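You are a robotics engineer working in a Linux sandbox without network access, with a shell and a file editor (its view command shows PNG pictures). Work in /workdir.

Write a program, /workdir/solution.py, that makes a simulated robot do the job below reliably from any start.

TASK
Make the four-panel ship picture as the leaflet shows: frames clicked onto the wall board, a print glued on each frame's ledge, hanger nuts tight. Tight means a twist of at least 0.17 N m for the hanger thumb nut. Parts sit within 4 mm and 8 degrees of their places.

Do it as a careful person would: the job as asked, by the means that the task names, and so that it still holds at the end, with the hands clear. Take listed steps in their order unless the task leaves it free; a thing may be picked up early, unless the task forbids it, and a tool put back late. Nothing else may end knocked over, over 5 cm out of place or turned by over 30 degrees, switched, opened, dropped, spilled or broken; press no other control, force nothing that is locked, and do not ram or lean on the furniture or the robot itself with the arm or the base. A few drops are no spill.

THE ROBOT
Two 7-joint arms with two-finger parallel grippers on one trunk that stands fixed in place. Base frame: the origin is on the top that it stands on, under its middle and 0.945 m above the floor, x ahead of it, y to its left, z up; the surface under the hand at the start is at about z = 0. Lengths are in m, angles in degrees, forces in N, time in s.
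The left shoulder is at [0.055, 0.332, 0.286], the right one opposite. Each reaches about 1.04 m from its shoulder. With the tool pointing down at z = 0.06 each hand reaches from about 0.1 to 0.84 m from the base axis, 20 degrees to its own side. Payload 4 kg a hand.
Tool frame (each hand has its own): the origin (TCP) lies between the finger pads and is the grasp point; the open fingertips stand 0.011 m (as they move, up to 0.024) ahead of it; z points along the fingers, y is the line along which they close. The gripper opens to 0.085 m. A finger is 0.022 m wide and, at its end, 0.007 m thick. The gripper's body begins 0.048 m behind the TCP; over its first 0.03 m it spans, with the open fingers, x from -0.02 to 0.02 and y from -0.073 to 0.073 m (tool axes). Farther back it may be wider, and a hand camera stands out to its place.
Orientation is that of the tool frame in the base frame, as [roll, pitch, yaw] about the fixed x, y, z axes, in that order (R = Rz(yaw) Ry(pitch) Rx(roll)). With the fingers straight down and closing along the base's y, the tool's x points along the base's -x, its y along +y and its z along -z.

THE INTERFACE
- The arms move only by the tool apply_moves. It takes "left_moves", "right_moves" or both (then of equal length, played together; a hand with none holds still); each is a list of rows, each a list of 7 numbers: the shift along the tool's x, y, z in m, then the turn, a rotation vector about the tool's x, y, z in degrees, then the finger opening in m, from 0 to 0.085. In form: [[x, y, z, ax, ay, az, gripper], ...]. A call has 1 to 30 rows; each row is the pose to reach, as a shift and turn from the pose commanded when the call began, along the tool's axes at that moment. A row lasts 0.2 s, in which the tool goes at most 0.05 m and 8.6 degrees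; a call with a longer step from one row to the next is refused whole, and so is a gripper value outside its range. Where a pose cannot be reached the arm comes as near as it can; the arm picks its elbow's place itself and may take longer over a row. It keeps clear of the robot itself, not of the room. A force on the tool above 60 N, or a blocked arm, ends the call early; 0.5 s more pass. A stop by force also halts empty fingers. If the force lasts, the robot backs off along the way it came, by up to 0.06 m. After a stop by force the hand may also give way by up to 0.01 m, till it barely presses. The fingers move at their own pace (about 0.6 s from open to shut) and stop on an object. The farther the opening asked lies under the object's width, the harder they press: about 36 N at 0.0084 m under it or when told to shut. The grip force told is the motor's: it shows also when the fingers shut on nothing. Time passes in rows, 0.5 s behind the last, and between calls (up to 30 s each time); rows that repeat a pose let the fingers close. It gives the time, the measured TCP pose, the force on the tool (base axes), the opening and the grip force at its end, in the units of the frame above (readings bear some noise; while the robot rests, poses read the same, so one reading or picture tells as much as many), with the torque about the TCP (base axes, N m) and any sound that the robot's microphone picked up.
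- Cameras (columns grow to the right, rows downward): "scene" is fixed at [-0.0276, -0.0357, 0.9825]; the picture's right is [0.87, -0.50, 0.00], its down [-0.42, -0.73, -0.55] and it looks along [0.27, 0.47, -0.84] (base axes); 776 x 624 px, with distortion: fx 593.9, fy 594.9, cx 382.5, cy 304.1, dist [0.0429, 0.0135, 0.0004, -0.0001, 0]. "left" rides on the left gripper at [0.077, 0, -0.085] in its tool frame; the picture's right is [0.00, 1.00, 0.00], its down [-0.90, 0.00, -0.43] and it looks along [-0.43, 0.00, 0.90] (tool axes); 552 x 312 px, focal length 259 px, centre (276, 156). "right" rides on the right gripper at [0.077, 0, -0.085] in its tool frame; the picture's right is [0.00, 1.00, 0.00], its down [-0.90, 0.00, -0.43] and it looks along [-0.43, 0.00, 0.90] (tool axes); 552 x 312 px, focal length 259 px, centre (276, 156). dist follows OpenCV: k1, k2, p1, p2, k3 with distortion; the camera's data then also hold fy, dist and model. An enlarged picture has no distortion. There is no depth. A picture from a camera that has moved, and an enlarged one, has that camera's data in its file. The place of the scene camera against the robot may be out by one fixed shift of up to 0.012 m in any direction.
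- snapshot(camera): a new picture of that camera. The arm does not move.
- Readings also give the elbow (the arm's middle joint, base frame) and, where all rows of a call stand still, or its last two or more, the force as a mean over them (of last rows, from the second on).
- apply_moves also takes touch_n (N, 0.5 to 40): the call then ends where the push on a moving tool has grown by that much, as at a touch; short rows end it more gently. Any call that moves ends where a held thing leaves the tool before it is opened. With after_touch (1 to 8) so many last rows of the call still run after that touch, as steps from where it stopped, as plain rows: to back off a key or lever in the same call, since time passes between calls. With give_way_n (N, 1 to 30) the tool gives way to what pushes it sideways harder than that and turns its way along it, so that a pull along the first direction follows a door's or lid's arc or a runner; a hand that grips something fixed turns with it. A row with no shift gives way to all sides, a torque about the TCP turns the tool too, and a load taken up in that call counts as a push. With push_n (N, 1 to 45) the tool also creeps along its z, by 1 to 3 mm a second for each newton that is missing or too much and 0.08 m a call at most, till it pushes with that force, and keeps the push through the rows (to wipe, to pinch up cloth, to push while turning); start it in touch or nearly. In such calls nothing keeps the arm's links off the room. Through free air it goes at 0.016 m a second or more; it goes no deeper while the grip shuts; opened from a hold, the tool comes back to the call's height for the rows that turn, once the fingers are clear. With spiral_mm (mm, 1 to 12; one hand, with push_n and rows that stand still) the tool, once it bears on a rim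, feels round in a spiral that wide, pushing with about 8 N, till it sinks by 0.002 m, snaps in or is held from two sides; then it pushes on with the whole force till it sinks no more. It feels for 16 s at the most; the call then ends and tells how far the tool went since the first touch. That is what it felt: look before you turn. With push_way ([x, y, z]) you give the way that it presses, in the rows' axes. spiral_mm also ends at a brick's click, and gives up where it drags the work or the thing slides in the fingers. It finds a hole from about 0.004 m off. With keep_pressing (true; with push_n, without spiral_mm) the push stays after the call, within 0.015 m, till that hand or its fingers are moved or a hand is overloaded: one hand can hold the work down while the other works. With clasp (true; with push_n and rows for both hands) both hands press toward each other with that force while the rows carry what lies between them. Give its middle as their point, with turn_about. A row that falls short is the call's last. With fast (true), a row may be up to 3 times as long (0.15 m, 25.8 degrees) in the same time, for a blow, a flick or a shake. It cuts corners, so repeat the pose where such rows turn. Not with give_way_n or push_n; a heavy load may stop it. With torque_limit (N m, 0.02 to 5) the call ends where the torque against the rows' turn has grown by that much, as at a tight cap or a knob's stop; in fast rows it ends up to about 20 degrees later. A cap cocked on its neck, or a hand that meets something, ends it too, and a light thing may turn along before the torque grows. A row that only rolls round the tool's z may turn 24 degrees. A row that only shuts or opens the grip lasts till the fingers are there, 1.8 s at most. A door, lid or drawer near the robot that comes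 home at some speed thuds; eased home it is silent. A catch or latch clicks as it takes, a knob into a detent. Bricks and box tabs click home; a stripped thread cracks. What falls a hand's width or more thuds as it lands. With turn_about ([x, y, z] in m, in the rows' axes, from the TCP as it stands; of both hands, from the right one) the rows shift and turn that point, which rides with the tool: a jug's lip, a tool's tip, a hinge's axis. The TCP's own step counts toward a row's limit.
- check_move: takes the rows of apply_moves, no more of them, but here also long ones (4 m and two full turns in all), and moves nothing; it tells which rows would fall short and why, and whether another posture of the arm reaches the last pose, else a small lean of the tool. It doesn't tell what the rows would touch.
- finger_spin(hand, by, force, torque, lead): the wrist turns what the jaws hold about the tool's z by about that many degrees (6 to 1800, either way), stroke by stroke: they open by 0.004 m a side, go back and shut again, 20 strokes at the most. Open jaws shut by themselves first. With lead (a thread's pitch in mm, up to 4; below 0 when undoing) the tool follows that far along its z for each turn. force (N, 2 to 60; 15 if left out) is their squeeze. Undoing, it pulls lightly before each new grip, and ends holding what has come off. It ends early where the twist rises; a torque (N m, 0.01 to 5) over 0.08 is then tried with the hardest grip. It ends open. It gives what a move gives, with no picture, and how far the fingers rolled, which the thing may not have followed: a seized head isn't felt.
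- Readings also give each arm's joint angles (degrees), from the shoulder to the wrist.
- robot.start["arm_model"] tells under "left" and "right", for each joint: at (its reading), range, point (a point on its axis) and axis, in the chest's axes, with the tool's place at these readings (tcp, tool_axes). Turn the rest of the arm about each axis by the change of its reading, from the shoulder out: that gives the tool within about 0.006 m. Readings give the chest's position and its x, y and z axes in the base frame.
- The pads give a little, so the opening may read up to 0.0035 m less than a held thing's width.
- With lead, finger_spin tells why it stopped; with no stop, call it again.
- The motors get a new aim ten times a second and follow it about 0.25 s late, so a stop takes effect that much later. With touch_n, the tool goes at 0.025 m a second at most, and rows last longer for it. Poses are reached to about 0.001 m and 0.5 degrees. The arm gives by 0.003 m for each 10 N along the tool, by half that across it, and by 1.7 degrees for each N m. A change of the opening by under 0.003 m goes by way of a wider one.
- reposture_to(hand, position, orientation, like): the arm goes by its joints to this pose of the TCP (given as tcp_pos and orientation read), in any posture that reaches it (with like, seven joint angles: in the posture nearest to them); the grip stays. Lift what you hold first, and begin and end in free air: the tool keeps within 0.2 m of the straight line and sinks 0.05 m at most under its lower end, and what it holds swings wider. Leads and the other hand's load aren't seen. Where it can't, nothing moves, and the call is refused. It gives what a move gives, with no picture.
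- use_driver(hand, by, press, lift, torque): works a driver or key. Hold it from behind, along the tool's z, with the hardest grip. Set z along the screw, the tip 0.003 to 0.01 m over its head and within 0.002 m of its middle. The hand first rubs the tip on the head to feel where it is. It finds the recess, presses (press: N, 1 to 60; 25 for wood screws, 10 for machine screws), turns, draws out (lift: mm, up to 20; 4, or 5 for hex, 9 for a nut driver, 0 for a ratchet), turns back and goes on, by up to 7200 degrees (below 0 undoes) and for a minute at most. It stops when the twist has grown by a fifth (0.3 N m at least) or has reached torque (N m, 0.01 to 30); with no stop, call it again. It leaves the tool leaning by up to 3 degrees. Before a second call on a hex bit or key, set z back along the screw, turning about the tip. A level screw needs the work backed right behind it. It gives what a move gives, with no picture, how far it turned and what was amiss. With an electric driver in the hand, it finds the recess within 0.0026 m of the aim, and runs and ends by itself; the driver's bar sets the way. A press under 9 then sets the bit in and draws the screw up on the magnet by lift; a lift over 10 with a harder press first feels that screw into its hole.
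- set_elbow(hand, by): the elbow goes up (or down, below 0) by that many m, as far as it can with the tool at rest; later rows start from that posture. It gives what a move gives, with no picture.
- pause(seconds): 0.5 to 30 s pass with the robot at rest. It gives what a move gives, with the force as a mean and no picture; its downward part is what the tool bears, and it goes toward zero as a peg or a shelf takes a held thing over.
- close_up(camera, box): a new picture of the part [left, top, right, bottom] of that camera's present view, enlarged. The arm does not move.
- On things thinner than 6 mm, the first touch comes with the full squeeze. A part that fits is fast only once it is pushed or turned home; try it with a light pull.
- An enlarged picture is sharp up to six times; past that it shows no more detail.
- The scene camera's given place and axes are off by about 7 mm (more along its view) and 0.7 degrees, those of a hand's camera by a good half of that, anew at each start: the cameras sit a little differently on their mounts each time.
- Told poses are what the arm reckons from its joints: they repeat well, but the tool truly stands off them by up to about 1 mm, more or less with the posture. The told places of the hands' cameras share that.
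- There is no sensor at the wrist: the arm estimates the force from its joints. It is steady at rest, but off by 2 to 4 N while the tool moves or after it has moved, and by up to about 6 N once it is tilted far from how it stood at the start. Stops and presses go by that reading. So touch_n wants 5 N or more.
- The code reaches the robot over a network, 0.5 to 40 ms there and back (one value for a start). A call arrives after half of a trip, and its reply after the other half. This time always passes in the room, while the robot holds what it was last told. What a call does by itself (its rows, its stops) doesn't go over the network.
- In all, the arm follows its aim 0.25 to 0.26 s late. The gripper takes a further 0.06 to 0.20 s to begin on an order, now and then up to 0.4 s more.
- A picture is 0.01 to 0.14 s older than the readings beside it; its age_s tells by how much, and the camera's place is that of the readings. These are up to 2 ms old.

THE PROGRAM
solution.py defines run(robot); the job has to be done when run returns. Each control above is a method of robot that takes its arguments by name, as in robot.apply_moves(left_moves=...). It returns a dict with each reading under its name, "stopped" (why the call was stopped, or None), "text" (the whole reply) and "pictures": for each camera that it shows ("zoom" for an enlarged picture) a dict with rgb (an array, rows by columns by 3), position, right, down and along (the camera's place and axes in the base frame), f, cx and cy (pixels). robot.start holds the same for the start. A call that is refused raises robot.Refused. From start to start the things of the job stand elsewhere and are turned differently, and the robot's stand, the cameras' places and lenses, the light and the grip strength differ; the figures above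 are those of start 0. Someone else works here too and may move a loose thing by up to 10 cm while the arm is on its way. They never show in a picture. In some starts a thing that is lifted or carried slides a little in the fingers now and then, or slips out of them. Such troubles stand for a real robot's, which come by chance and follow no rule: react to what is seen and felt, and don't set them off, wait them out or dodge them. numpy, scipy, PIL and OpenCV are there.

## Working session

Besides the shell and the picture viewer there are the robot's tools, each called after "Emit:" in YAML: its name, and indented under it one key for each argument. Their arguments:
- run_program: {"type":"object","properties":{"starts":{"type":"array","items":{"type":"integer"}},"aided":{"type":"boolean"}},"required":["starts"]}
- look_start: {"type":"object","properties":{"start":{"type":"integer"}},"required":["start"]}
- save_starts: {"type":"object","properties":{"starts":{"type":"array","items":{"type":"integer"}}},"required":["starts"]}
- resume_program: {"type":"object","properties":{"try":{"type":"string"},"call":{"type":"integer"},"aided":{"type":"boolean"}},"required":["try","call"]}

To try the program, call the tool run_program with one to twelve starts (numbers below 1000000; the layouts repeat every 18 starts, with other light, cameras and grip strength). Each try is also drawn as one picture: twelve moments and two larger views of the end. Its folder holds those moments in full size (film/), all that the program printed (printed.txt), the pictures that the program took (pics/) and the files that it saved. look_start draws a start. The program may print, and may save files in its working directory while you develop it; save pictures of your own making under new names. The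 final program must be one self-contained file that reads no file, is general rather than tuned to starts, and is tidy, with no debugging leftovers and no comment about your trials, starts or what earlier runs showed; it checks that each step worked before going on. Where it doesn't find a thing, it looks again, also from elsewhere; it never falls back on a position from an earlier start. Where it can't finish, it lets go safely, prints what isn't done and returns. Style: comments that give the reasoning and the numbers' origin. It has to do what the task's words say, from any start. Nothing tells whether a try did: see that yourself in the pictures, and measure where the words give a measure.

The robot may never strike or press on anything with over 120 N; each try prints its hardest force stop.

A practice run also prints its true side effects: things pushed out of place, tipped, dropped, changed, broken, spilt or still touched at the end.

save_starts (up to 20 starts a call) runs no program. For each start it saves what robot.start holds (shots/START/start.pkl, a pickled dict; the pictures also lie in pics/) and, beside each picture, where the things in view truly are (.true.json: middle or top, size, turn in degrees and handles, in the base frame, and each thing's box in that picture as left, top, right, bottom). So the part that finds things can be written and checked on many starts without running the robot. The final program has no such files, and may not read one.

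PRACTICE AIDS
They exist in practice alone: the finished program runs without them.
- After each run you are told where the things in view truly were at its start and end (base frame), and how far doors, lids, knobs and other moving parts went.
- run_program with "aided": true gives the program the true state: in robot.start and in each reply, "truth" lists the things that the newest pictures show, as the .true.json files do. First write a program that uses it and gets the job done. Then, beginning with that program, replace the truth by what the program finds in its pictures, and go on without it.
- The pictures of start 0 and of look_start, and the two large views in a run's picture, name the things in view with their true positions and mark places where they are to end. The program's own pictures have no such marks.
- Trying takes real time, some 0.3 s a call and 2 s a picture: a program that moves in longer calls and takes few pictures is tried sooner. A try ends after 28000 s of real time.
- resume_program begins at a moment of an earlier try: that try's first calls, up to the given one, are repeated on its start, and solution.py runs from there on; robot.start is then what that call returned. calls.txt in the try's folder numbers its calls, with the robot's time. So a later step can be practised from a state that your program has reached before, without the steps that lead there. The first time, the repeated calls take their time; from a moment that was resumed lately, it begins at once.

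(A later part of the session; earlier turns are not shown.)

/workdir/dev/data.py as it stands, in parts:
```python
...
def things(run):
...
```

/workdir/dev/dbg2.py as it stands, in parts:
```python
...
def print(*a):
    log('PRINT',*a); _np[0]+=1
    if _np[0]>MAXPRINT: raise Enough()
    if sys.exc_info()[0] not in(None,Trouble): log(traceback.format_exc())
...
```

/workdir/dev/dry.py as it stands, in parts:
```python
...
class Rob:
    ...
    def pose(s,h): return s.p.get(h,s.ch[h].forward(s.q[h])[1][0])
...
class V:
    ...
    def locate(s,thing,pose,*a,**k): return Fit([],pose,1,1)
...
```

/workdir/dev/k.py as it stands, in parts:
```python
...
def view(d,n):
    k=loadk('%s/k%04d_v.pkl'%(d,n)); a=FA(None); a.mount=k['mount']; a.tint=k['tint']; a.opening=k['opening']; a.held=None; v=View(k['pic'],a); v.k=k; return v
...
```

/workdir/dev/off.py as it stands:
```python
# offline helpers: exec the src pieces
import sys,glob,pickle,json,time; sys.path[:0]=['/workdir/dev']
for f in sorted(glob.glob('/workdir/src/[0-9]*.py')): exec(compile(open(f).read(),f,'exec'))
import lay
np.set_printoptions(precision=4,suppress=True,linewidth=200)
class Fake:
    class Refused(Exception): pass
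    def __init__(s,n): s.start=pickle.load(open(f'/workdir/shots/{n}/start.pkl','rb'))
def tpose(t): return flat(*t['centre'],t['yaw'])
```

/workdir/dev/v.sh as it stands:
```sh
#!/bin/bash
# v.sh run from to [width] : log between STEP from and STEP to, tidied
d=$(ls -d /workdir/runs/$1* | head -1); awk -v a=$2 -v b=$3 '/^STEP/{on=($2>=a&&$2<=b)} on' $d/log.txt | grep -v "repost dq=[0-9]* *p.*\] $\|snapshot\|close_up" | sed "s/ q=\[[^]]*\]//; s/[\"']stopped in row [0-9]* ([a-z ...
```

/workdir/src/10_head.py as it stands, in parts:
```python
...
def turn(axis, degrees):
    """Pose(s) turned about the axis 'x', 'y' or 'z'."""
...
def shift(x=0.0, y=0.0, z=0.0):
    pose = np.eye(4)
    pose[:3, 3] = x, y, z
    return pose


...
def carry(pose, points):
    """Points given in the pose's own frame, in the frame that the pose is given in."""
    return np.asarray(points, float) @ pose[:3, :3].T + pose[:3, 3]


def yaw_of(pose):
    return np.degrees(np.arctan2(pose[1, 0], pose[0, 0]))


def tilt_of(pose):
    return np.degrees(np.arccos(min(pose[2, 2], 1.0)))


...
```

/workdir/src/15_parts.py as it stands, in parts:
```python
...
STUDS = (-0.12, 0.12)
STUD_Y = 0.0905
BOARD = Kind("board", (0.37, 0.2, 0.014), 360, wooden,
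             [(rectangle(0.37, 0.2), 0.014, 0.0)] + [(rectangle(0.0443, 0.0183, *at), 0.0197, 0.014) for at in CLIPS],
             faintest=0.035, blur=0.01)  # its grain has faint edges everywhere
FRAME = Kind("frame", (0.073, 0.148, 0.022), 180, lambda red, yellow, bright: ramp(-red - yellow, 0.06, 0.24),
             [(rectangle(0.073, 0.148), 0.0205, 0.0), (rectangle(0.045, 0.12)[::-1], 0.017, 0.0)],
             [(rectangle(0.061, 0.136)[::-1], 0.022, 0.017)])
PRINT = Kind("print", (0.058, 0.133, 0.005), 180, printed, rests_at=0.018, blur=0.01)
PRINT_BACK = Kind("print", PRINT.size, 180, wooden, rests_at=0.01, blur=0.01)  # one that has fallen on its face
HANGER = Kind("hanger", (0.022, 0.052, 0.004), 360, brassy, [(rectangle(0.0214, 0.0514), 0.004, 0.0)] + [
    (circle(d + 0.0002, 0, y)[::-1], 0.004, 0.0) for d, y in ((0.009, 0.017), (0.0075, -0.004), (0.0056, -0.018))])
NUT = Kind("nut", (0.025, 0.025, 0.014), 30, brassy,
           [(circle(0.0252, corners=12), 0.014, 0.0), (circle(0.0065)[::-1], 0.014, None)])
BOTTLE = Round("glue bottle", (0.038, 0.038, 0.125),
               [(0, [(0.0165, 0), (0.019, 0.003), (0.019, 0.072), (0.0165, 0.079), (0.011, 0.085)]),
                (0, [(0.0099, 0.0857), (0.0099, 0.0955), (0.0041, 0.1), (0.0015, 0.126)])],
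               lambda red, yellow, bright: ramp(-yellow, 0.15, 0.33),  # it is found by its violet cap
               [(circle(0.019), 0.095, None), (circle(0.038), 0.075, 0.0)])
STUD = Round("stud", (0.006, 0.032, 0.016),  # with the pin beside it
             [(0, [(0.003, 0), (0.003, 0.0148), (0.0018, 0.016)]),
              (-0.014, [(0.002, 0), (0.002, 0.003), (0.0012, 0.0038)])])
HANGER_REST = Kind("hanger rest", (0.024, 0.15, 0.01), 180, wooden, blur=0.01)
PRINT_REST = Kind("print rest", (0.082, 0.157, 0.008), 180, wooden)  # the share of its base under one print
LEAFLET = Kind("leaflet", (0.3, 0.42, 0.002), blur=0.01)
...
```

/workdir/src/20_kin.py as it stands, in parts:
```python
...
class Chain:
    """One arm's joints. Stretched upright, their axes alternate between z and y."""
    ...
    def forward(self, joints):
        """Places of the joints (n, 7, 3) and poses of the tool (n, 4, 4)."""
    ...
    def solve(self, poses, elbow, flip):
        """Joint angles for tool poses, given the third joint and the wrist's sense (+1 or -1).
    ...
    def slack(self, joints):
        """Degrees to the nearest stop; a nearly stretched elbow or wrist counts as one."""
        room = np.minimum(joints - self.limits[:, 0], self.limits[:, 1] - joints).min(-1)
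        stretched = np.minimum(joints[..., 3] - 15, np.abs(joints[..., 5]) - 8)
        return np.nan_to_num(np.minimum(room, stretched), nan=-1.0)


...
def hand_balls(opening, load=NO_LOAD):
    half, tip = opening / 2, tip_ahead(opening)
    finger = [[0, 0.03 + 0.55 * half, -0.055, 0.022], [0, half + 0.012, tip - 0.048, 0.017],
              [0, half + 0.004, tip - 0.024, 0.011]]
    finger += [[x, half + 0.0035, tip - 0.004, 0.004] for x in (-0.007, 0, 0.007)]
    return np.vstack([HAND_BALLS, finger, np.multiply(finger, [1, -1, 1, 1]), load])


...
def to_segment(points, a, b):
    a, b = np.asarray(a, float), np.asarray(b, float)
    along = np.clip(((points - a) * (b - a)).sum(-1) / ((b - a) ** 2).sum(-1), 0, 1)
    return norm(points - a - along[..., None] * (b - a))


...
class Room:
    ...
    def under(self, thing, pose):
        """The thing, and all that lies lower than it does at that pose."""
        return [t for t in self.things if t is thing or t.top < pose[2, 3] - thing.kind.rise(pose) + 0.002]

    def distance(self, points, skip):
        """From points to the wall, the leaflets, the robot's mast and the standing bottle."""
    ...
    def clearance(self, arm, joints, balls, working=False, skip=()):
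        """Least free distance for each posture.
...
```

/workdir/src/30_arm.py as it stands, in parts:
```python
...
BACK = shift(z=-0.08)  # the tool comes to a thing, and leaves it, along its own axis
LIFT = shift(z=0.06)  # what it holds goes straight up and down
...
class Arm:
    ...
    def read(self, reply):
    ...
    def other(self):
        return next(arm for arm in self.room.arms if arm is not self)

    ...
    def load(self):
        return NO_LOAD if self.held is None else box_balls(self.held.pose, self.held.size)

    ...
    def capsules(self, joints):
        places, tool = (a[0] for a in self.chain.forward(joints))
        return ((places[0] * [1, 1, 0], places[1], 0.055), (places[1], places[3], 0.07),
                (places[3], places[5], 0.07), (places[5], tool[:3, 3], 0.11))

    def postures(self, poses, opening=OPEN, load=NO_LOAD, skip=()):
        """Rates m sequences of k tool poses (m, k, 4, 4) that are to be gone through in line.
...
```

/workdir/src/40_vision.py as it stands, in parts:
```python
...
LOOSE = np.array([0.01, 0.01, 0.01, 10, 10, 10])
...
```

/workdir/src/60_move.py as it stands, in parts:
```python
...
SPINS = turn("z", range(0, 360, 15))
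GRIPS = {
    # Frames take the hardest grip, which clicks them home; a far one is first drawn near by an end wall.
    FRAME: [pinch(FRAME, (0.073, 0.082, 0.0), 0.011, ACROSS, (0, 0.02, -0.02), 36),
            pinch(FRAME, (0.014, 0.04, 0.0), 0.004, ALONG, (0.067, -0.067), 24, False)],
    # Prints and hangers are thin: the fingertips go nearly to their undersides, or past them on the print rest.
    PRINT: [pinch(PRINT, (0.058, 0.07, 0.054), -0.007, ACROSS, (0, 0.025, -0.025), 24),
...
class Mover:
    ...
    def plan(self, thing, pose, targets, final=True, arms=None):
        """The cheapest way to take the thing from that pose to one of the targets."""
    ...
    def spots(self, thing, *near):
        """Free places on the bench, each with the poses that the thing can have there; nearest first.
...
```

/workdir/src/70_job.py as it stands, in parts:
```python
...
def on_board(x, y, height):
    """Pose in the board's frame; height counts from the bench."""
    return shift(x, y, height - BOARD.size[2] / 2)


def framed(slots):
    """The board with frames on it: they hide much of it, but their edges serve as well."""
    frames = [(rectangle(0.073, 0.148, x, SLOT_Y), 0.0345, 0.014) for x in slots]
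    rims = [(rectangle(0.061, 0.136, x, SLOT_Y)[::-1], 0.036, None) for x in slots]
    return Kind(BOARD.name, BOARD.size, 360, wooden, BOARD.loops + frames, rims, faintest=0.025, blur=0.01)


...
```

```bash
cd /workdir; cat > dev/st.py <<'EOF'
# load a state file offline: job,i = state('038_start156',17)
import glob,sys,types,pickle,os
src=''.join(open(f).read() for f in sorted(glob.glob('/workdir/src/[0-9]*.py')))
exec(compile(src,'src','exec'))
np.set_printoptions(precision=3,suppress=True,linewidth=200)
KINDS=dict(BOARD=BOARD,FRAME=FRAME,PRINT=PRINT,HANGER=HANGER,NUT=NUT,BOTTLE=BOTTLE,HANGER_REST=HANGER_REST,PRINT_REST=PRINT_REST,LEAFLET=LEAFLET,PRINT_BACK=PRINT_BACK,STUD=STUD)
class Un(pickle.Unpickler):
    def persistent_load(s,k): return framed(k[1]) if type(k) is tuple else None if k=='robot' else KINDS.get(k) or globals()[k]
    def find_class(s,m,n): return globals()[n] if 'run_path' in m else super().find_class(m,n)
def state(run,i):
    f=glob.glob('/workdir/runs/%s/state%02d_*.pkl'%(run,i))[0]
    return Un(open(f,'rb')).load()[0]
EOF
cat > /tmp/a.py <<'EOF'
exec(open('/workdir/dev/st.py').read())
job=state('038_start156',17)
print('leaflet',job.room.leaflet[:3,3],yaw_of(job.room.leaflet),[a.chain.foot for a in job.arms])
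for t in job.room.things: print(t.name,t.pose[:3,3],round(yaw_of(t.pose)),t in job.fitted)
places=job.board.pose@on_board(STUDS[0],STUD_Y,.031)@turn('z',range(0,360,30))
for t in job.room.things:
    if t.kind is NUT:
        p=job.plan(t,t.pose,places); print(t.pose[:3,3],p.cost,p.arm and p.arm.side)
        for arm in job.arms:
            g=GRIPS[NUT][0]; tools=t.pose@g.poses
            c,j=arm.postures(np.stack([tools@BACK,tools,LIFT@tools],1),g.wide,skip=job.room.under(t,t.pose)+[arm.other]); print(arm.side,c.min())
            c,j=arm.postures(np.stack([tools@BACK,tools,LIFT@tools],1),g.wide,skip=job.room.things+[arm.other]); print(arm.side,'free',c.min())
EOF
OMP_NUM_THREADS=1 python3 /tmp/a.py
```

```text
leaflet [ 0.437 -0.119  0.   ] 3.265724213651865 [array([0.06 , 0.33 , 0.157]), array([ 0.06 , -0.33 ,  0.157])]
nut [ 0.469 -0.6    0.007] 2 False
nut [ 0.05  -0.253  0.007] 9 False
print rest [ 0.287 -0.421  0.004] -89 False
print rest [ 0.287 -0.511  0.004] -90 False
print rest [ 0.45  -0.42   0.004] -90 False
print rest [ 0.45  -0.51   0.004] -90 False
hanger rest [0.292 0.137 0.005] 88 False
frame [0.182 0.042 0.025] -85 True
frame [ 0.19  -0.047  0.025] -85 True
frame [ 0.198 -0.135  0.025] -85 True
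frame [ 0.207 -0.224  0.025] -85 True
glue bottle [ 0.368 -0.22   0.062] -74 False
rock print [0.182 0.042 0.034] -85 True
bow print [ 0.19  -0.047  0.034] -85 True
stern print [ 0.198 -0.135  0.034] -85 True
wave print [ 0.207 -0.224  0.034] -85 True
board [ 0.212 -0.089  0.007] -85 False
hanger [0.295 0.039 0.016] -85 True
hanger [ 0.317 -0.2    0.016] -85 True
[ 0.469 -0.6    0.007] 19.181499626306305 right
left inf
left free inf
right 3.528212010510066
right free 3.528212010510066
[ 0.05  -0.253  0.007] inf None
left inf
left free inf
right inf
right free inf
```

View /workdir/runs/038_start156/film.png

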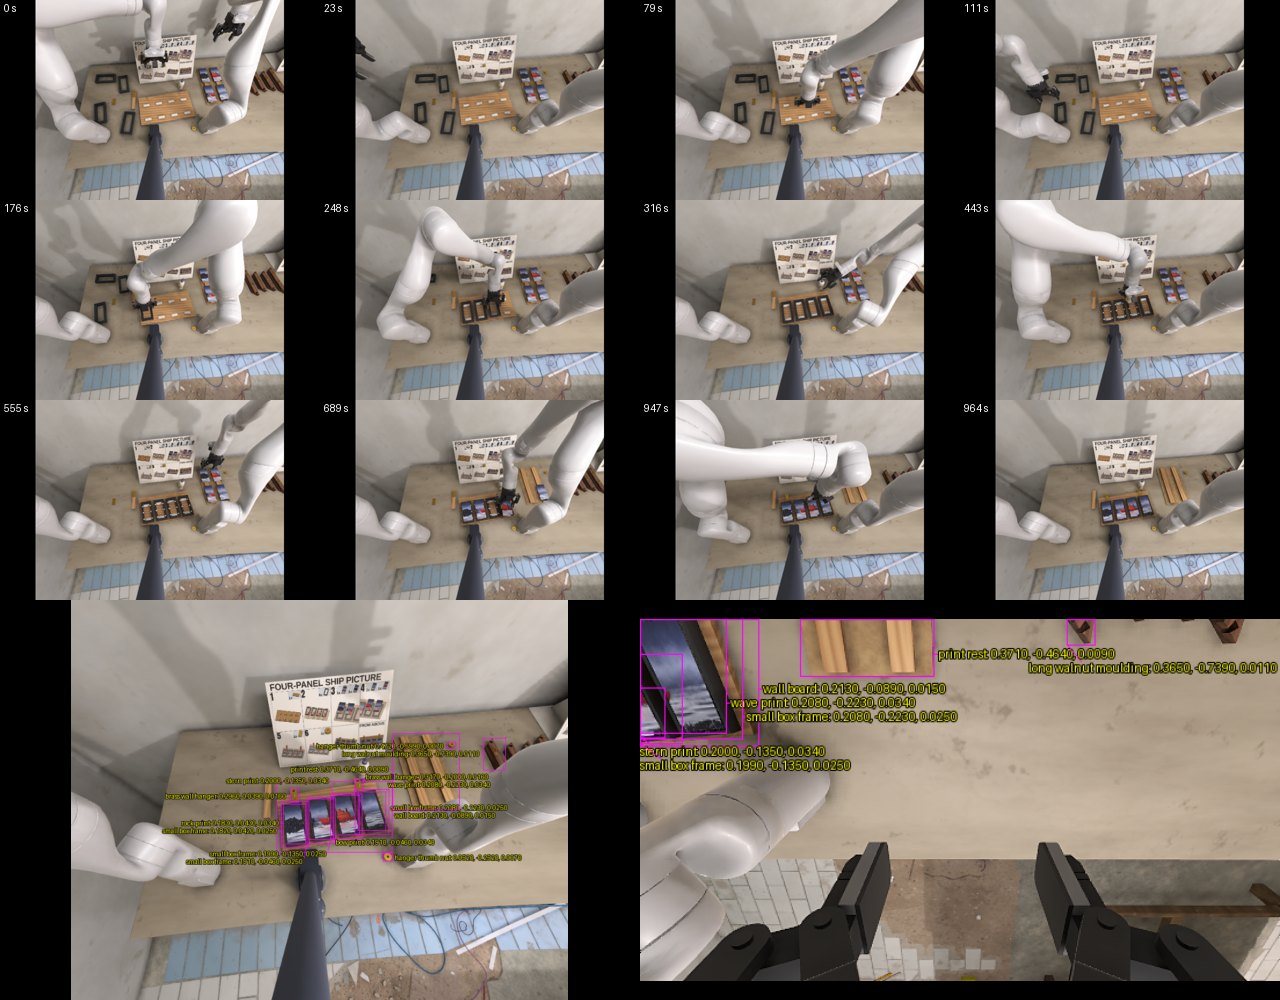

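```bash
cd /workdir; cat > /tmp/a.py <<'EOF'
exec(open('/workdir/dev/st.py').read())
job=state('038_start156',17)
t=job.room.things[1]; arm=job.arms[0]; g=GRIPS[NUT][0]
def best(pose,arm=arm,g=g):
    tools=pose@g.poses; poses=np.stack([tools@BACK,tools,LIFT@tools],1)
    elbows, flips = np.repeat(Chain.ELBOWS, 2), np.tile([1.0, -1.0], len(Chain.ELBOWS))
    J=arm.chain.solve(poses[:, None], elbows[:, None], flips[:, None]); slack=arm.chain.slack(J).min(-1); good=slack>4
    free=np.full(good.shape,-1.); 
    if good.any(): free[good]=job.room.clearance(arm,J[good].reshape(-1,7),hand_balls(g.wide),True,job.room.under(t,t.pose)+[arm.other]).reshape(good.sum(),-1).min(1)
    i=np.unravel_index(np.argsort(-free,None)[:5],free.shape)
    return [(round(free[a,b]*1e3,1),round(180-tilt_of(tools[a])),np.round(tools[a][:3,2],2).tolist(),round(slack[a,b])) for a,b in zip(*i)],J[i[0][0],i[1][0]]
r,J=best(t.pose); print(r)
for d in ((.002,.001),(0,.005),(0,.01),(0.01,0),(-.01,0)): print(d,best(shift(*d)@t.pose)[0][:1])
# which ball and which obstacle
for q in J:
    places,tool=arm.chain.forward(q); balls=hand_balls(g.wide); hand=carry(tool[0],balls[:,:3])
    for k,(a,b,r) in enumerate(arm.other.capsules(arm.other.home)):
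        d=to_segment(hand,a,b)-r-balls[:,3]; print(k,d.argmin(),round(d.min()*1e3,1),end=' | ')
    d=job.room.distance(hand,[])-balls[:,3]; print('room',d.argmin(),round(d.min()*1e3,1))
print(arm.other.capsules(arm.other.home))
b=next(t for t in job.room.things if t.kind is BOTTLE); t=b
print(job.plan(b,b.pose,[b.pose]).cost, [job.plan(b,b.pose,[b.pose],arms=[a]).cost for a in job.arms])
for sp in job.spots(b,b.pose): print(sp[0][:3,3], job.plan(b,b.pose,sp[0]@SPINS).cost)
EOF
OMP_NUM_THREADS=1 python3 /tmp/a.py
```

```text
[(np.float64(6.7), 24, [-0.04, -0.4, -0.91], 9), (np.float64(6.7), 24, [-0.04, -0.4, -0.91], 20), (np.float64(6.6), 24, [-0.04, -0.4, -0.91], 37), (np.float64(6.6), 24, [-0.04, -0.4, -0.91], 4), (np.float64(6.1), 24, [-0.04, -0.4, -0.91], 4)]
(0.002, 0.001) [(np.float64(8.1), 24, [-0.04, -0.4, -0.91], 9)]
(0, 0.005) [(np.float64(11.6), 24, [-0.04, -0.4, -0.91], 9)]
(0, 0.01) [(np.float64(16.6), 24, [-0.04, -0.4, -0.91], 8)]
(0.01, 0) [(np.float64(9.2), 24, [-0.04, -0.4, -0.91], 9)]
(-0.01, 0) [(np.float64(9.8), 24, [0.16, -0.37, -0.91], 20)]
0 12 39.8 | 1 3 66.5 | 2 0 296.2 | 3 3 306.3 | room 8 48.4
0 12 6.7 | 1 1 67.8 | 2 0 350.6 | 3 2 307.1 | room 8 61.2
0 12 7.2 | 1 2 43.7 | 2 0 294.5 | 3 3 282.5 | room 8 71.2
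((array([ 0.06, -0.33,  0.  ]), array([ 0.055, -0.332,  0.286]), 0.055), (array([ 0.055, -0.332,  0.286]), array([ 0.042, -0.297,  0.705]), 0.07), (array([ 0.042, -0.297,  0.705]), array([ 0.155, -0.589,  0.677]), 0.07), (array([ 0.155, -0.589,  0.677]), array([ 0.156, -0.589,  0.368]), 0.11))
6.638612537501625 [np.float64(6.638612537501625), np.float64(23.765490010913148)]
[ 0.36  -0.225  0.062] 6.674870439340886
[ 0.36  -0.145  0.062] 6.7441058908110065
[ 0.44  -0.245  0.062] inf
[ 0.36  -0.305  0.062] 6.890407523492815
[ 0.28  -0.185  0.062] 9.203142965980794
[ 0.44  -0.325  0.062] inf
[ 0.42  -0.085  0.062] 9.156743884698873
[ 0.28  -0.105  0.062] 9.247724610859237
[ 0.36  -0.385  0.062] 7.192069999243003
[ 0.34  -0.045  0.062] 7.851415560240174
```

```bash
cd /workdir; dev/v.sh 038_start0 6 6 220 | grep -av "^  File\|^    [a-z~^]*[ (.=]\|^Trace\|^$\|^    [~^]*$" | head -30; grep -a "inspect glue\|pick glue" runs/038_start0/log.txt | tail -5; cat dev/k.py; cat dev/kk.py; ls runs/038_start156 | tail -32 | head -8
```

```text
STEP 6 put the glue back call 233 t 0
    ~EXPERIMENT drop bottle 3.214228782716679 [0.32  0.257]
  #235 l t=472 1r[0,0,0,0,0,0,70.0]  p=[341.8,293.0,114.8] f=[-1.0,0.8,1.0] w=69.8 gf=0.1 tz=0.07 ['heard: thud']
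  #236 l t=474 6r[0,0,0,0,0,0,70.0]  p=[341.8,293.0,114.7] f=[-1.9,1.2,0.5] w=69.8 gf=0.2 tz=0.19 
  #237 l t=475 4r[-81.9,0,-57.4,0,0,0,70.0]  p=[340.8,292.7,214.3] f=[-0.9,0.8,-0.2] w=69.8 gf=0.0 tz=0.01 
  #239 r t=480 1r[0,0,0,0,0,0,70.0]  p=[154.8,-589.5,367.9] f=[0.9,0,0.3] w=71.0 gf=0.0 tz=0.15 
  #242 r t=490 3r[-0.2,-0.3,80.0,-0.1,-0.1,-0.1,70.0]  p=[379.2,11.2,380.3] f=[2.0,-2.4,1.0] w=71.0 gf=0.1 tz=0.37 
  #243 r t=493 13r[0,0,50.0,0,0,0,70.0] T8 p=[379.2,52.4,351.8] f=[2.2,-1.3,0.1] w=71.0 gf=0.0 tz=0.25 
  #244 r t=494 1r[0,0,0,0,0,0,32.5]  p=[379.2,52.4,351.7] f=[2.0,-1.6,-0.1] w=32.8 gf=0.0 tz=0.2 
  #245 r t=495 1r[0,0,0,0,0,0,70.0]  p=[379.2,52.4,351.7] f=[2.0,-1.3,-0.2] w=71.0 gf=0.0 tz=0.2 
  #246 r t=496 5r[0,0,-130.0,0,0,0,70.0]  p=[379.9,-54.8,426.5] f=[1.9,0.2,0.3] w=71.0 gf=0.1 tz=0.24 
PRINT put the glue back: the right hand did not get the bottle
  #249 l t=507 4r[0,0,0,0,0,0,70.0]  p=[380.7,95.9,372.0] f=[-1.4,0.6,0.0] w=69.8 gf=0.0 tz=0.09 
  #250 r t=508 4r[0,0,0,0,0,0,70.0]  p=[155.4,-590.0,368.5] f=[1.4,2.6,0.6] w=71.0 gf=0.1 tz=0.07 
    ~<genexpr> glue bottle n=213 share=0.51/0.26 d=[2.8,-16.7,15.8] r=[0.7,0.1,-0.0] | vs truth [-20.8,-38.0,59.3] yaw -0.0 tilt 1/90
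    ~<genexpr> glue bottle n=236 share=0.40/0.16 d=[4.2,-5.6,3.5] r=[3.2,-1.4,-0.0] | vs truth [-59.2,-9.5,11.8] yaw 0.4 tilt 89/90
    ~<genexpr> glue bottle n=252 share=0.31/0.11 d=[12.0,-7.3,-6.0] r=[6.2,2.0,0.1] | vs truth [-66.9,-17.5,4.0] yaw -0.3 tilt 92/90
    ~<genexpr> glue bottle n=254 share=0.47/0.22 d=[13.9,-5.6,6.8] r=[-19.1,5.0,-0.7] | vs truth [-52.6,-17.4,2.1] yaw -0.3 tilt 95/90
    ~<genexpr> glue bottle n=254 share=0.41/0.17 d=[4.3,-7.3,8.8] r=[-14.8,6.9,-0.7] | vs truth [-47.3,-21.3,11.7] yaw 0.4 tilt 97/90
    ~<genexpr> glue bottle n=253 share=0.52/0.30 d=[14.4,-5.4,1.8] r=[-9.8,-0.8,0.1] | vs truth [-50.6,-26.8,1.6] yaw -0.3 tilt 89/90
    ~<genexpr> glue bottle n=253 share=0.62/0.36 d=[14.3,-1.3,2.4] r=[-3.3,10.6,-0.0] | vs truth [-49.1,-26.7,1.7] yaw -0.3 tilt 101/90
    ~<genexpr> glue bottle n=255 share=0.64/0.37 d=[17.9,4.5,2.9] r=[7.3,8.1,0.7] | vs truth [-49.6,-26.0,-1.9] yaw 0.3 tilt 98/90
    ~<genexpr> glue bottle n=254 share=0.53/0.31 d=[14.9,7.4,4.3] r=[14.8,8.5,1.2] | vs truth [-47.8,-26.5,1.1] yaw -0.4 tilt 99/90
    ~<genexpr> glue bottle n=252 share=0.51/0.24 d=[21.2,-1.1,9.1] r=[0.7,-10.2,0.2] | vs truth [-34.5,-25.6,-5.2] yaw -0.2 tilt 80/90
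    ~<genexpr> glue bottle n=252 share=0.50/0.24 d=[23.9,3.3,10.2] r=[10.4,-9.4,-0.6] | vs truth [-35.1,-24.7,-7.9] yaw 0.2 tilt 81/90
    ~<genexpr> glue bottle n=244 share=0.41/0.21 d=[13.4,-4.1,13.2] r=[-6.4,5.7,-0.3] | vs truth [-24.7,-20.7,2.6] yaw 0.4 tilt 96/90
    ~<genexpr> glue bottle n=242 share=0.42/0.22 d=[13.1,-0.9,12.7] r=[3.7,5.5,0.2] | vs truth [-24.6,-20.7,2.9] yaw -0.3 tilt 96/90
    ~<genexpr> glue bottle n=242 share=0.42/0.19 d=[0.5,9.7,-9.9] r=[7.9,8.8,0.4] | vs truth [-19.6,-44.2,15.5] yaw -0.4 tilt 99/90
    ~<genexpr> glue bottle n=253 share=0.38/0.18 d=[13.5,10.8,1.5] r=[-4.6,3.7,-0.2] | vs truth [-21.1,-33.4,2.5] yaw -0.3 tilt 94/90
    ~<genexpr> glue bottle n=253 share=0.40/0.23 d=[-24.0,-13.0,-6.7] r=[-1.2,-0.4,0.0] | vs truth [5.5,-18.2,40.0] yaw -0.3 tilt 90/90
    ~pick glue bottle at [0.381, 0.229, 0.062] right cost 20 tilt 60 final True
    ~inspect glue bottle from [380, 50, 62] False | vs truth [30.3, -138.9, 43.5] yaw 0.1 tilt 0/90
    ~inspect glue bottle from [349, 192, 11] True | vs truth [0.2, 0.4, -1.1] yaw 0.3 tilt 91/90
# k.py run n n n : show logged views with the kind's model drawn where it was expected
exec(open('/workdir/dev/data.py').read())
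d=glob.glob('/workdir/runs/%s*'%sys.argv[1])[0]; ims=[]
NAMES={k.name:k for k in(BOARD,FRAME,PRINT,HANGER,NUT,BOTTLE)}
def view(d,n):
    k=loadk('%s/k%04d_v.pkl'%(d,n)); a=FA(None); a.mount=k['mount']; a.tint=k['tint']; a.opening=k['opening']; a.held=None; v=View(k['pic'],a); v.k=k; return v
if __name__=='__main__':
    for n in sys.argv[2:]:
        v=view(d,int(n.strip('p'))); ims.append(draw(v,NAMES[v.k['kind']],v.k['pose'],sc=700/v.rgb.shape[1]) if v.k['kind'] and 'p' not in n else cv2.resize(v.rgb,None,fx=700/v.rgb.shape[1],fy=700/v.rgb.shape[1],interpolation=cv2.INTER_CUBIC))
    show(ims,cols=2)
# kk.py name run:n run:n ... : views (gamma) with true pose drawn; suffix p = plain
import sys; A=sys.argv[1:]; sys.argv=['','035']
exec(open('/workdir/dev/k.py').read().split("if __name__")[0])
for a in A[1:]:
    r,n=a.split(':'); v=view(glob.glob('/workdir/runs/%s*'%r)[0],int(n.strip('pg'))); v.rgb=255*(v.rgb/255)**.6; sc=760/v.rgb.shape[1]
    if 'p' in n: ims.append(cv2.resize(v.rgb,None,fx=sc,fy=sc,interpolation=cv2.INTER_CUBIC)); continue
    c=[u for u in v.k['truth'] if A[0] in u['name']]; p=v.k['pose'] if v.k['pose'] is not None else v.tool
    u=min(c,key=lambda u:norm(u['centre']-p[:3,3])); kind=KIND[u['name']]; P=p if 'g' in n else tpose(u)
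    if kind is BOARD: P[2,3]=.007
    ims.append(draw(v,kind,P,sc=sc))
show(ims,cols=2)
k0444_v.pkl
k0446_v.pkl
k0453_v.pkl
k0455_v.pkl
k0461_v.pkl
k0463_v.pkl
k0468_v.pkl
k0473_v.pkl
```

View /workdir/runs/038_start0/film.png

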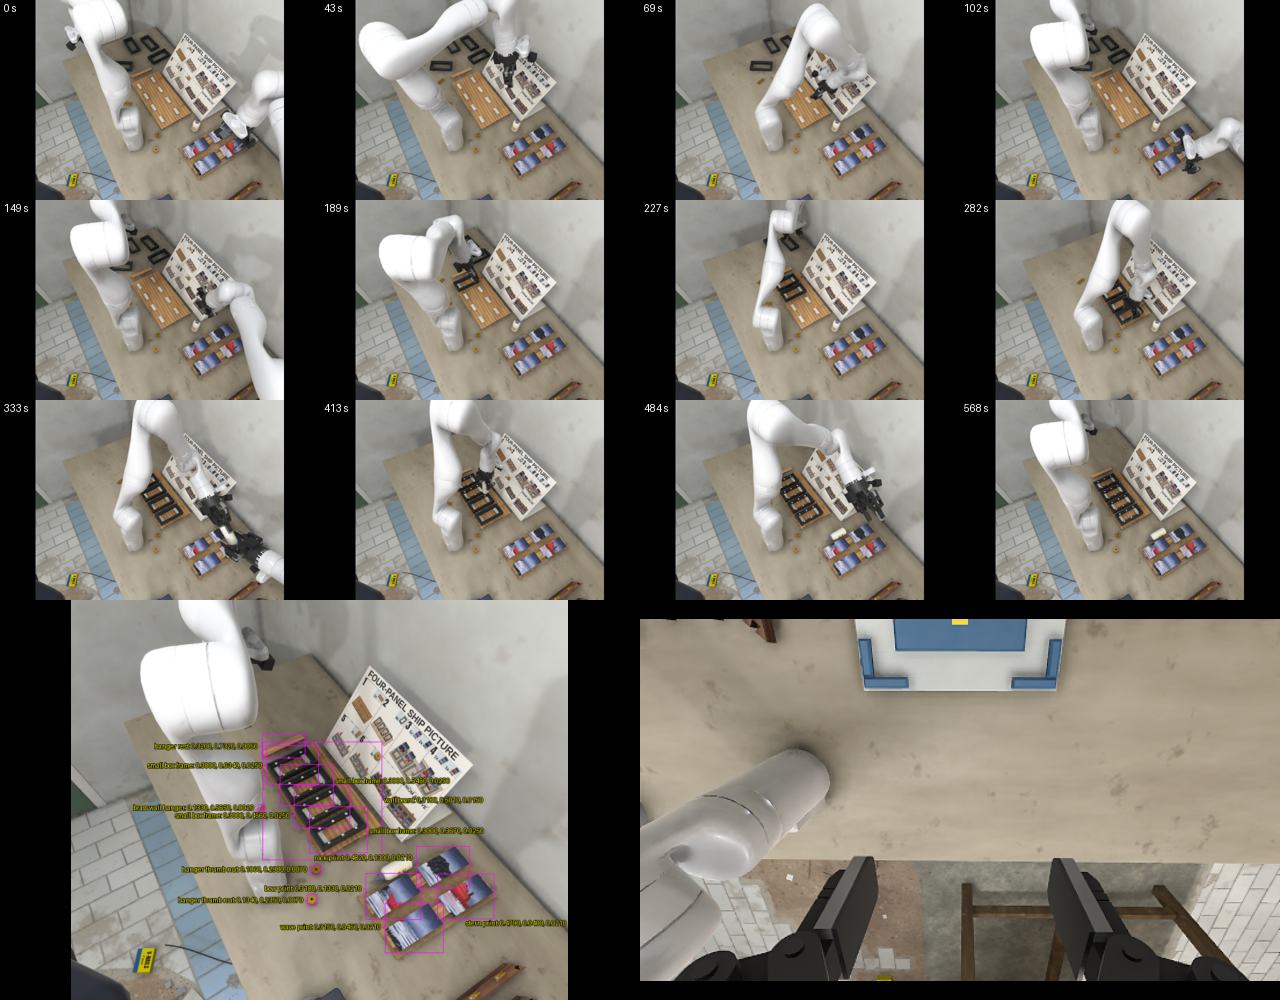

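```bash
cd /workdir; cat dev/drops.py | head -30; OMP_NUM_THREADS=1 python3 dev/drops.py 2>&1 | tail -50 | cut -c1-200
```

```text
import glob,re,pickle,sys,numpy as np
for d in sorted(glob.glob('/workdir/runs/0[3-9]*')):
    if len(sys.argv)>1 and d.split('/')[-1][:3]<sys.argv[1]: continue
    try: L=open(d+'/log.txt',errors='ignore').read().split('\n')
    except: continue
    what=None; ks=sorted(glob.glob(d+'/k????_v.pkl')); tp=0
    for l in L:
        m=re.match(r'\s+~pick (.*) at',l)
        if m: what=m[1]
        if l.startswith('  #') and 'left the tool' in l and 'spiral' not in l and what:
            n=int(l.split()[0][1:]); p=np.array(eval(re.search(r'p=(\[[^]]*\])',l)[1]))/1e3; key=what.split()[-1] if 'print' not in what else what; got=None
            for f in [f for f in ks if int(f[-10:-6])>n][:6]:
                c=[u for u in pickle.load(open(f,'rb'))['truth'] or [] if u['name'].endswith(key)]
                if c:
                    u=min(c,key=lambda u:np.linalg.norm(u['centre'][:2]-p[:2]))
                    if got is None or np.linalg.norm(u['centre'][:2]-p[:2])<got[0]: got=(round(np.linalg.norm(u['centre'][:2]-p[:2]),3),u['centre'][2],u['tilt'])
            print(d.split('/')[-1],n,what,l.split()[3],'z=%.3f'%p[2],'dist,z,tilt',got and [float(g) for g in got])
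031_start36 249 rock print apply_ z=0.098 dist,z,tilt [0.0, 0.021, 0.0]
031_start36 264 rock print repost z=0.154 dist,z,tilt [0.05, 0.02, 37.0]
035_start116 122 frame repost z=0.088 dist,z,tilt [0.014, 0.011, 0.0]
036_start113 98 frame apply_ z=0.071 dist,z,tilt [0.001, 0.026, 0.0]
036_start113 419 hanger repost z=0.180 dist,z,tilt [0.029, 0.002, 0.0]
036_start118 325 stern print apply_ z=0.092 dist,z,tilt [0.006, 0.021, 0.0]
036_start122 138 frame apply_ z=0.071 dist,z,tilt [0.005, 0.03, 6.0]
037_start113 268 rock print apply_ z=0.092 dist,z,tilt [0.022, 0.021, 0.0]
037_start113 343 stern print repost z=0.336 dist,z,tilt [0.044, 0.003, 0.0]
037_start122 55 frame repost z=0.102 dist,z,tilt [0.002, 0.085, 1.0]
037_start128 302 bow print repost z=0.265 dist,z,tilt [0.159, 0.023, 161.0]
037_start129 519 hanger apply_ z=0.085 dist,z,tilt [0.009, 0.017, 38.0]
037_start132 315 bow print apply_ z=0.081 dist,z,tilt [0.0, 0.003, 0.0]
037_start138 134 glue bottle repost z=0.138 dist,z,tilt [0.04, 0.063, 0.0]
037_start138 495 hanger apply_ z=0.046 dist,z,tilt [0.017, 0.026, 45.0]
038_start158 114 frame repost z=0.120 dist,z,tilt [0.155, 0.025, 0.0]
```

```bash
cd /workdir; cat dev/t_load.py dev/t_load_new.py; cat dev/data.py | head -40; grep -ah "~see_board" runs/03[5-8]*/log.txt | sed 's/.*share=\([0-9.]*\).*d=\(\[[^]]*\]\).*/\1 \2/' | sort | head -8;  grep -ah "~board_from" runs/03[5-8]*/log.txt | sed 's/.*share=\([0-9.]*\).*d=\(\[[^]]*\]\).*/\1 \2/' | sort | head -12
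```

```text
import sys; A=sys.argv[1:]; sys.argv=['','035']
exec(open('/workdir/dev/k.py').read().split("if __name__")[0])
import os,re,multiprocessing as mp
K=dict(nut=NUT,hanger=HANGER,frame=FRAME)
def cases(kind):
    for f in sorted(glob.glob('/workdir/runs/03[6-9]*/log.txt')+glob.glob('/workdir/runs/04*/log.txt')):
        L=open(f,errors='ignore').read().split('\n'); first=False
        for i,l in enumerate(L):
            if '~pick' in l: first=True
            if l.startswith('    ~see_load '+kind) and 'see_load' not in L[i-1] and 'vs truth' in l:
                n=[re.search(r'#(\d+) (close|snap)',x) for x in L[i-4:i]]; n=[x for x in n if x]
                if n and first: yield os.path.dirname(f),int(n[-1].group(1)),kind
                first=False
HELD=np.array([.0007,.0007,.004,4,4,4])
def old(view,part,guess,pads):
    near = view.locate(part, guess, 0.003, plane=pads)
    far = view.locate(part, guess, min(0.015, part.kind.radius / 3), plane=pads)
    far = view.locate(part, far.pose, 0.003, plane=pads)
    matches, pose, share, _ = near if near.merit > 0.88 * far.merit else far
    change = inverse(guess) @ pose
    lean, sunk = rotvec_of(change) @ pads[2], change[2, 3]
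    lean *= abs(np.radians(lean)) * part.kind.radius > 0.0025
    sunk *= abs(sunk) > 0.0015
    pose = guess @ nudge(np.r_[change[:2, 3], sunk, lean * pads[2]])
    return adjust(matches, pose, SLIDING),share
exec(open('/workdir/dev/t_load_new.py').read())
def one(c):
    d,n,kind=c; v=view(d,n); guess=v.k['pose']; part=Thing(K[kind],guess); pads=(inverse(v.tool)@guess)[[0,2,1],:3]
    u=min([u for u in v.k['truth'] if kind in u['name'] and 'rest' not in u['name'] and (kind!='hanger' or 'nut' not in u['name'])],key=lambda u:norm(u['centre']-guess[:3,3]))
    r=[os.path.basename(d),n,np.round((u['centre']-guess[:3,3])*1e3,1),u['tilt']]
    for f in(old,new):
        p,s=f(v,part,guess,pads); r.append((np.round((p-guess)[:3,3]*1e3,1),round(tilt_of(p)),round(s,2)))
    return r
if __name__=='__main__':
    cv2.setNumThreads(1)
    for kind in A[0].split(','):
        with mp.Pool(2) as P: R=P.map(one,list(cases(kind)))
        R=[r for r in R if norm(r[2])<15]; print(kind,len(R))
        for i in(4,5):
            e=np.array([r[i][0]-r[2] for r in R]); print('  rms xy %.2f z %.2f  max xy %.1f z %.1f tilt rms %.1f'%(np.sqrt((e[:,:2]**2).sum(1).mean()),np.sqrt((e[:,2]**2).mean()),norm(e[:,:2]).max(),abs(e[:,2]).max(),np.sqrt(np.mean([(r[i][1]-r[3])**2 for r in R]))))
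        if len(A)>1:
            for r in R:
                if norm(r[2][2:])>1.5 or norm(r[5][0])>1.1 or r[5][2]<.7: print('   ',r[0],r[1],'true',r[2],r[3],'| old',*r[4],'| new',*r[5])
def new(view,part,guess,pads):
    still=view.locate(part,guess,0.003,np.array([.001,.001,0,0,0,10]))
    return still.pose,still.share
exec(open('/workdir/dev/off.py').read())
def loadk(f):
    d=pickle.load(open(f,'rb')); d['pic']['rgb']=cv2.imdecode(d['pic'].pop('png'),1); return d
def ks(run,tag='*'): return [loadk(f) for f in sorted(glob.glob(f'/workdir/runs/{run}/k???_{tag}.pkl'))]
RUNS=['024_start29']+['025_start%d'%s for s in(19,24,26,30,32)]
def show(ims,out='/workdir/v/m.png',cols=3,w=None):
    ims=[np.dstack([i]*3) if i.ndim==2 else i for i in ims]; ims=[np.clip(i,0,255).astype(np.uint8) for i in ims]
    if w: ims=[cv2.resize(i,(w,int(i.shape[0]*w/i.shape[1])),interpolation=cv2.INTER_AREA if w<i.shape[1] else cv2.INTER_CUBIC) for i in ims]
    h=max(i.shape[0] for i in ims); W=max(i.shape[1] for i in ims); ims=[np.pad(i,((0,h-i.shape[0]),(0,W-i.shape[1]),(0,0))) for i in ims]
    while len(ims)%cols: ims.append(np.zeros_like(ims[0]))
    cv2.imwrite(out,np.vstack([np.hstack(ims[i:i+cols]) for i in range(0,len(ims),cols)])[:,:,::-1])
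class FA:
    def __init__(s,room): s.room=room; s.mount=np.eye(4); s.tint=np.ones(3); s.held=None
def views(run,tag='*',arms=None):
    room=Room(); arms=arms or {h:FA(room) for h in('left','right')}; out=[]
    for k in ks(run,tag):
        a=arms[k['side']]; a.pose=k['tool']; a.opening=k['opening']; v=View(k['pic'],a); v.k=k; out.append(v)
    return out
KIND={'wall board':BOARD,'small box frame':FRAME,'brass wall hanger':HANGER,'hanger thumb nut':NUT,'small glue bottle':BOTTLE,'hanger rest':HANGER_REST,**{n+' print':PRINT for n in('bow','rock','wave','stern')}}
def things(run):
    out=[]
    for t in pickle.load(open(f'/workdir/runs/{run}/truth.pkl','rb')):
        if t['name'] in KIND:
            k=KIND[t['name']]; p=tpose(t)
            if k is BOARD: p[2,3]=.007
            if k is PRINT: p[2,3]=.0205
            if k is BOTTLE: p[2,3]=.0625
            if k is HANGER_REST: p=p@turn('z',90)
            th=Thing(k,p); th.name=t['name']; th.t=t; out.append(th)
    return out
def draw(v,kind,pose,im=None,sc=1,col=(0,255,0)):
    if im is None: im=cv2.resize(v.rgb,None,fx=sc,fy=sc,interpolation=cv2.INTER_CUBIC).clip(0,255).astype(np.uint8)
    P=carry(pose,v.edges(kind,pose,())[0]); ok=slice(None)
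    for u in (v.pixels(P[ok])+.5)*sc-.5: cv2.circle(im,tuple(np.int32(u*16)),12,col,-1,cv2.LINE_AA,4)
    return im
0.68 [-1.9, 0.7, 0.0]
0.69 [-5.6, -0.1, 0.0]
0.69 [1.0, 3.1, 0.0]
0.70 [-0.1, 0.6, 0.0]
0.71 [0.3, 2.1, 0.0]
0.72 [-1.3, -0.3, 0.0]
0.72 [0.2, -0.3, 0.0]
0.72 [0.3, 1.5, 0.0]
0.18 [-1.0, 0.7, 0.0]
0.19 [-1.5, -1.0, 0.0]
0.37 [0.4, 1.1, 0.0]
0.39 [-0.6, -0.8, 0.0]
0.39 [-0.9, -2.3, 0.0]
0.43 [-0.9, 0.8, 0.0]
0.48 [0.6, 1.2, 0.0]
0.48 [0.7, 1.0, 0.0]
0.49 [-0.7, 0.6, 0.0]
0.49 [0.6, -1.7, 0.0]
0.50 [0.9, 0.5, 0.0]
0.51 [0.0, -0.5, 0.0]
```

```bash
cd /workdir; cat > dev/t_load_new.py <<'EOF'
def new(view,part,guess,pads):
    f=view.locate(part,guess,0.002,LOOSE/3,plane=pads)
    return f.pose,f.share
EOF
sed -i 's/if norm(r\[2\]\[2:\])>1.5 or norm(r\[5\]\[0\])>1.1 or r\[5\]\[2\]<.7:/if norm(r[4][0])>1.6 or r[5][2]<.65:/' dev/t_load.py; OMP_NUM_THREADS=1 python3 dev/t_load.py nut,hanger v | cut -c1-150
```

```text
nut 42
  rms xy 1.53 z 1.50  max xy 4.3 z 6.4 tilt rms 0.9
  rms xy 1.55 z 1.17  max xy 3.3 z 3.4 tilt rms 1.4
    036_start118 452 true [0.6 0.4 0.2] 1 | old [-0.5  0.8  1.7] 0 0.78 | new [-0.1  0.4  1.9] 4 0.78
    036_start118 506 true [ 0.5  0.3 -0.1] 1 | old [-1.   0.5  2.2] 0 0.79 | new [-0.5  0.3  1. ] 1 0.77
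    037_start113 599 true [ 1.3 -1.  -0.7] 1 | old [-0.9 -0.2  1.6] 0 0.79 | new [-1.6  0.1  1.7] 2 0.81
    037_start129 581 true [-1.5  0.8 -0.5] 0 | old [-0.3  0.2 -1.6] 0 0.88 | new [-1.1  0.5 -1.6] 3 0.88
    037_start130 438 true [-0.1 -0.8  0. ] 1 | old [-0.7 -0.1 -1.6] 0 0.86 | new [-1.5  0.4 -1.5] 4 0.83
    037_start133 486 true [0.9 1.1 0.1] 0 | old [ 0.3 -0.   2. ] 0 0.78 | new [0.2 0.4 1.3] 0 0.77
    037_start133 619 true [-1.7  1.2  0.1] 1 | old [-1.5  0.8  0. ] 0 0.78 | new [-1.9  0.8  0.2] 1 0.77
    037_start134 691 true [ 0.2 -0.9  0.6] 1 | old [-0.8  0.8  3.6] 0 0.76 | new [-0.5  0.5  2.1] 0 0.85
    037_start137 630 true [ 2.2 -0.8 -0. ] 1 | old [ 0.6 -1.1  2. ] 0 0.79 | new [ 0.6 -0.9  1.3] 1 0.79
    037_start138 590 true [2.7 0.3 0.2] 1 | old [-0.1 -1.6  0. ] 0 0.74 | new [ 5.2  0.8 -3.2] 3 0.65
    037_start138 632 true [-0.9 -1.1  1. ] 1 | old [-0.5  1.1  1.5] 0 0.85 | new [-0.1  1.2  1.5] 1 0.85
    037_start138 660 true [ 1.1 -1.   0.3] 1 | old [ 2.4  0.7 -0. ] 0 0.81 | new [1.8 0.7 0.2] 1 0.82
    037_start138 868 true [ 1.7 -0.7 -0. ] 1 | old [ 1.6 -1.5 -2.2] 0 0.78 | new [-1.6 -0.7  0.5] 1 0.79
    038_start158 567 true [2.3 1.6 0.8] 0 | old [ 6.6  2.1 -5.6] 0 0.54 | new [ 5.   1.5 -1.7] 3 0.66
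    038_start159 499 true [-0.3  0.5  0.5] 1 | old [-0.3 -0.3  1.8] 0 0.87 | new [-0.4 -0.4  1.8] 1 0.87
    038_start159 633 true [ 0.9  0.  -0.1] 0 | old [-0.6  0.3  1.8] 0 0.81 | new [-0.6  0.2  1. ] 1 0.8
    038_start72 246 true [0.7 1.5 0.2] 1 | old [-0.3  0.3  1.8] 0 0.82 | new [-0.5  0.1  1.8] 1 0.83
hanger 42
  rms xy 1.25 z 1.80  max xy 2.9 z 4.5 tilt rms 1.2
  rms xy 1.26 z 1.66  max xy 2.6 z 3.9 tilt rms 1.7
    036_start118 429 true [-0.4  0.  -0.3] 0 | old [-0.5 -0.3 -3.5] 0 0.83 | new [ 1.5 -0.3 -3.2] 4 0.83
    036_start36 394 true [ 0.6  0.4 -0.3] 0 | old [ 0.3 -0.2  3.6] 0 0.95 | new [ 1.8 -0.2  3.6] 3 0.95
    036_start36 416 true [0.4 0.7 0.3] 0 | old [0.2 0.2 2.8] 0 0.89 | new [-1.   0.2  2.8] 2 0.9
    036_start54 397 true [ 0.5 -0.2  0. ] 0 | old [-0.1 -0.2  2.7] 0 0.96 | new [ 1.2 -0.2  2.7] 2 0.96
    036_start54 420 true [-1.2 -0.3  0.3] 0 | old [-0.1  0.1  2. ] 0 0.93 | new [-1.3  0.1  2.1] 2 0.93
    037_start113 446 true [ 0.8 -0.9  0.2] 1 | old [ 0.6 -0.3  1.9] 0 0.92 | new [ 0.2 -0.4 -0.5] 1 0.89
    037_start129 489 true [-1.1  0.6  0. ] 0 | old [-0.3 -0.1 -4. ] 0 0.9 | new [ 0.1 -0.2 -0.4] 1 0.94
    037_start137 408 true [ 0.7  0.3 -0.1] 0 | old [-0.1  0.5  3.5] 0 0.88 | new [-0.1 -1.5  3.5] 2 0.89
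    037_start138 469 true [-0.5  0.4 -0.1] 3 | old [-1.6  1.4 -0. ] 0 0.94 | new [0.2 1.1 0.3] 2 0.67
    038_start146 440 true [-0.4 -1.1  0.4] 0 | old [ 1.8  0.2 -4.1] 0 0.92 | new [ 0.5  0.2 -0.7] 2 0.91
    038_start158 485 true [-0.7 -0.  -0.1] 3 | old [-2.2 -0.  -0. ] 0 0.94 | new [-0.6 -0.   0.2] 3 0.93
    038_start159 447 true [-0.1  0.9 -0.2] 0 | old [-0.5 -0.1  3.5] 0 0.93 | new [ 1.  -0.1  3.5] 2 0.94
    038_start160 427 true [0.6 0.5 0.9] 0 | old [-0.1  0.5  3.4] 0 0.95 | new [1.5 0.5 3.4] 3 0.94
    038_start54 333 true [ 0.3 -0.4  0.3] 0 | old [-0.2  0.5  2.6] 0 0.96 | new [1.2 0.5 2.7] 3 0.96
    038_start72 63 true [-0.1  0.5  0.1] 0 | old [-0.2  0.3  2.2] 0 0.93 | new [0.7 0.2 2.2] 2 0.92
    038_start72 92 true [-0.3 -0.4  0.1] 0 | old [ 0.2 -0.1 -2.4] 0 0.87 | new [ 1.4 -0.1 -2.3] 3 0.87
```

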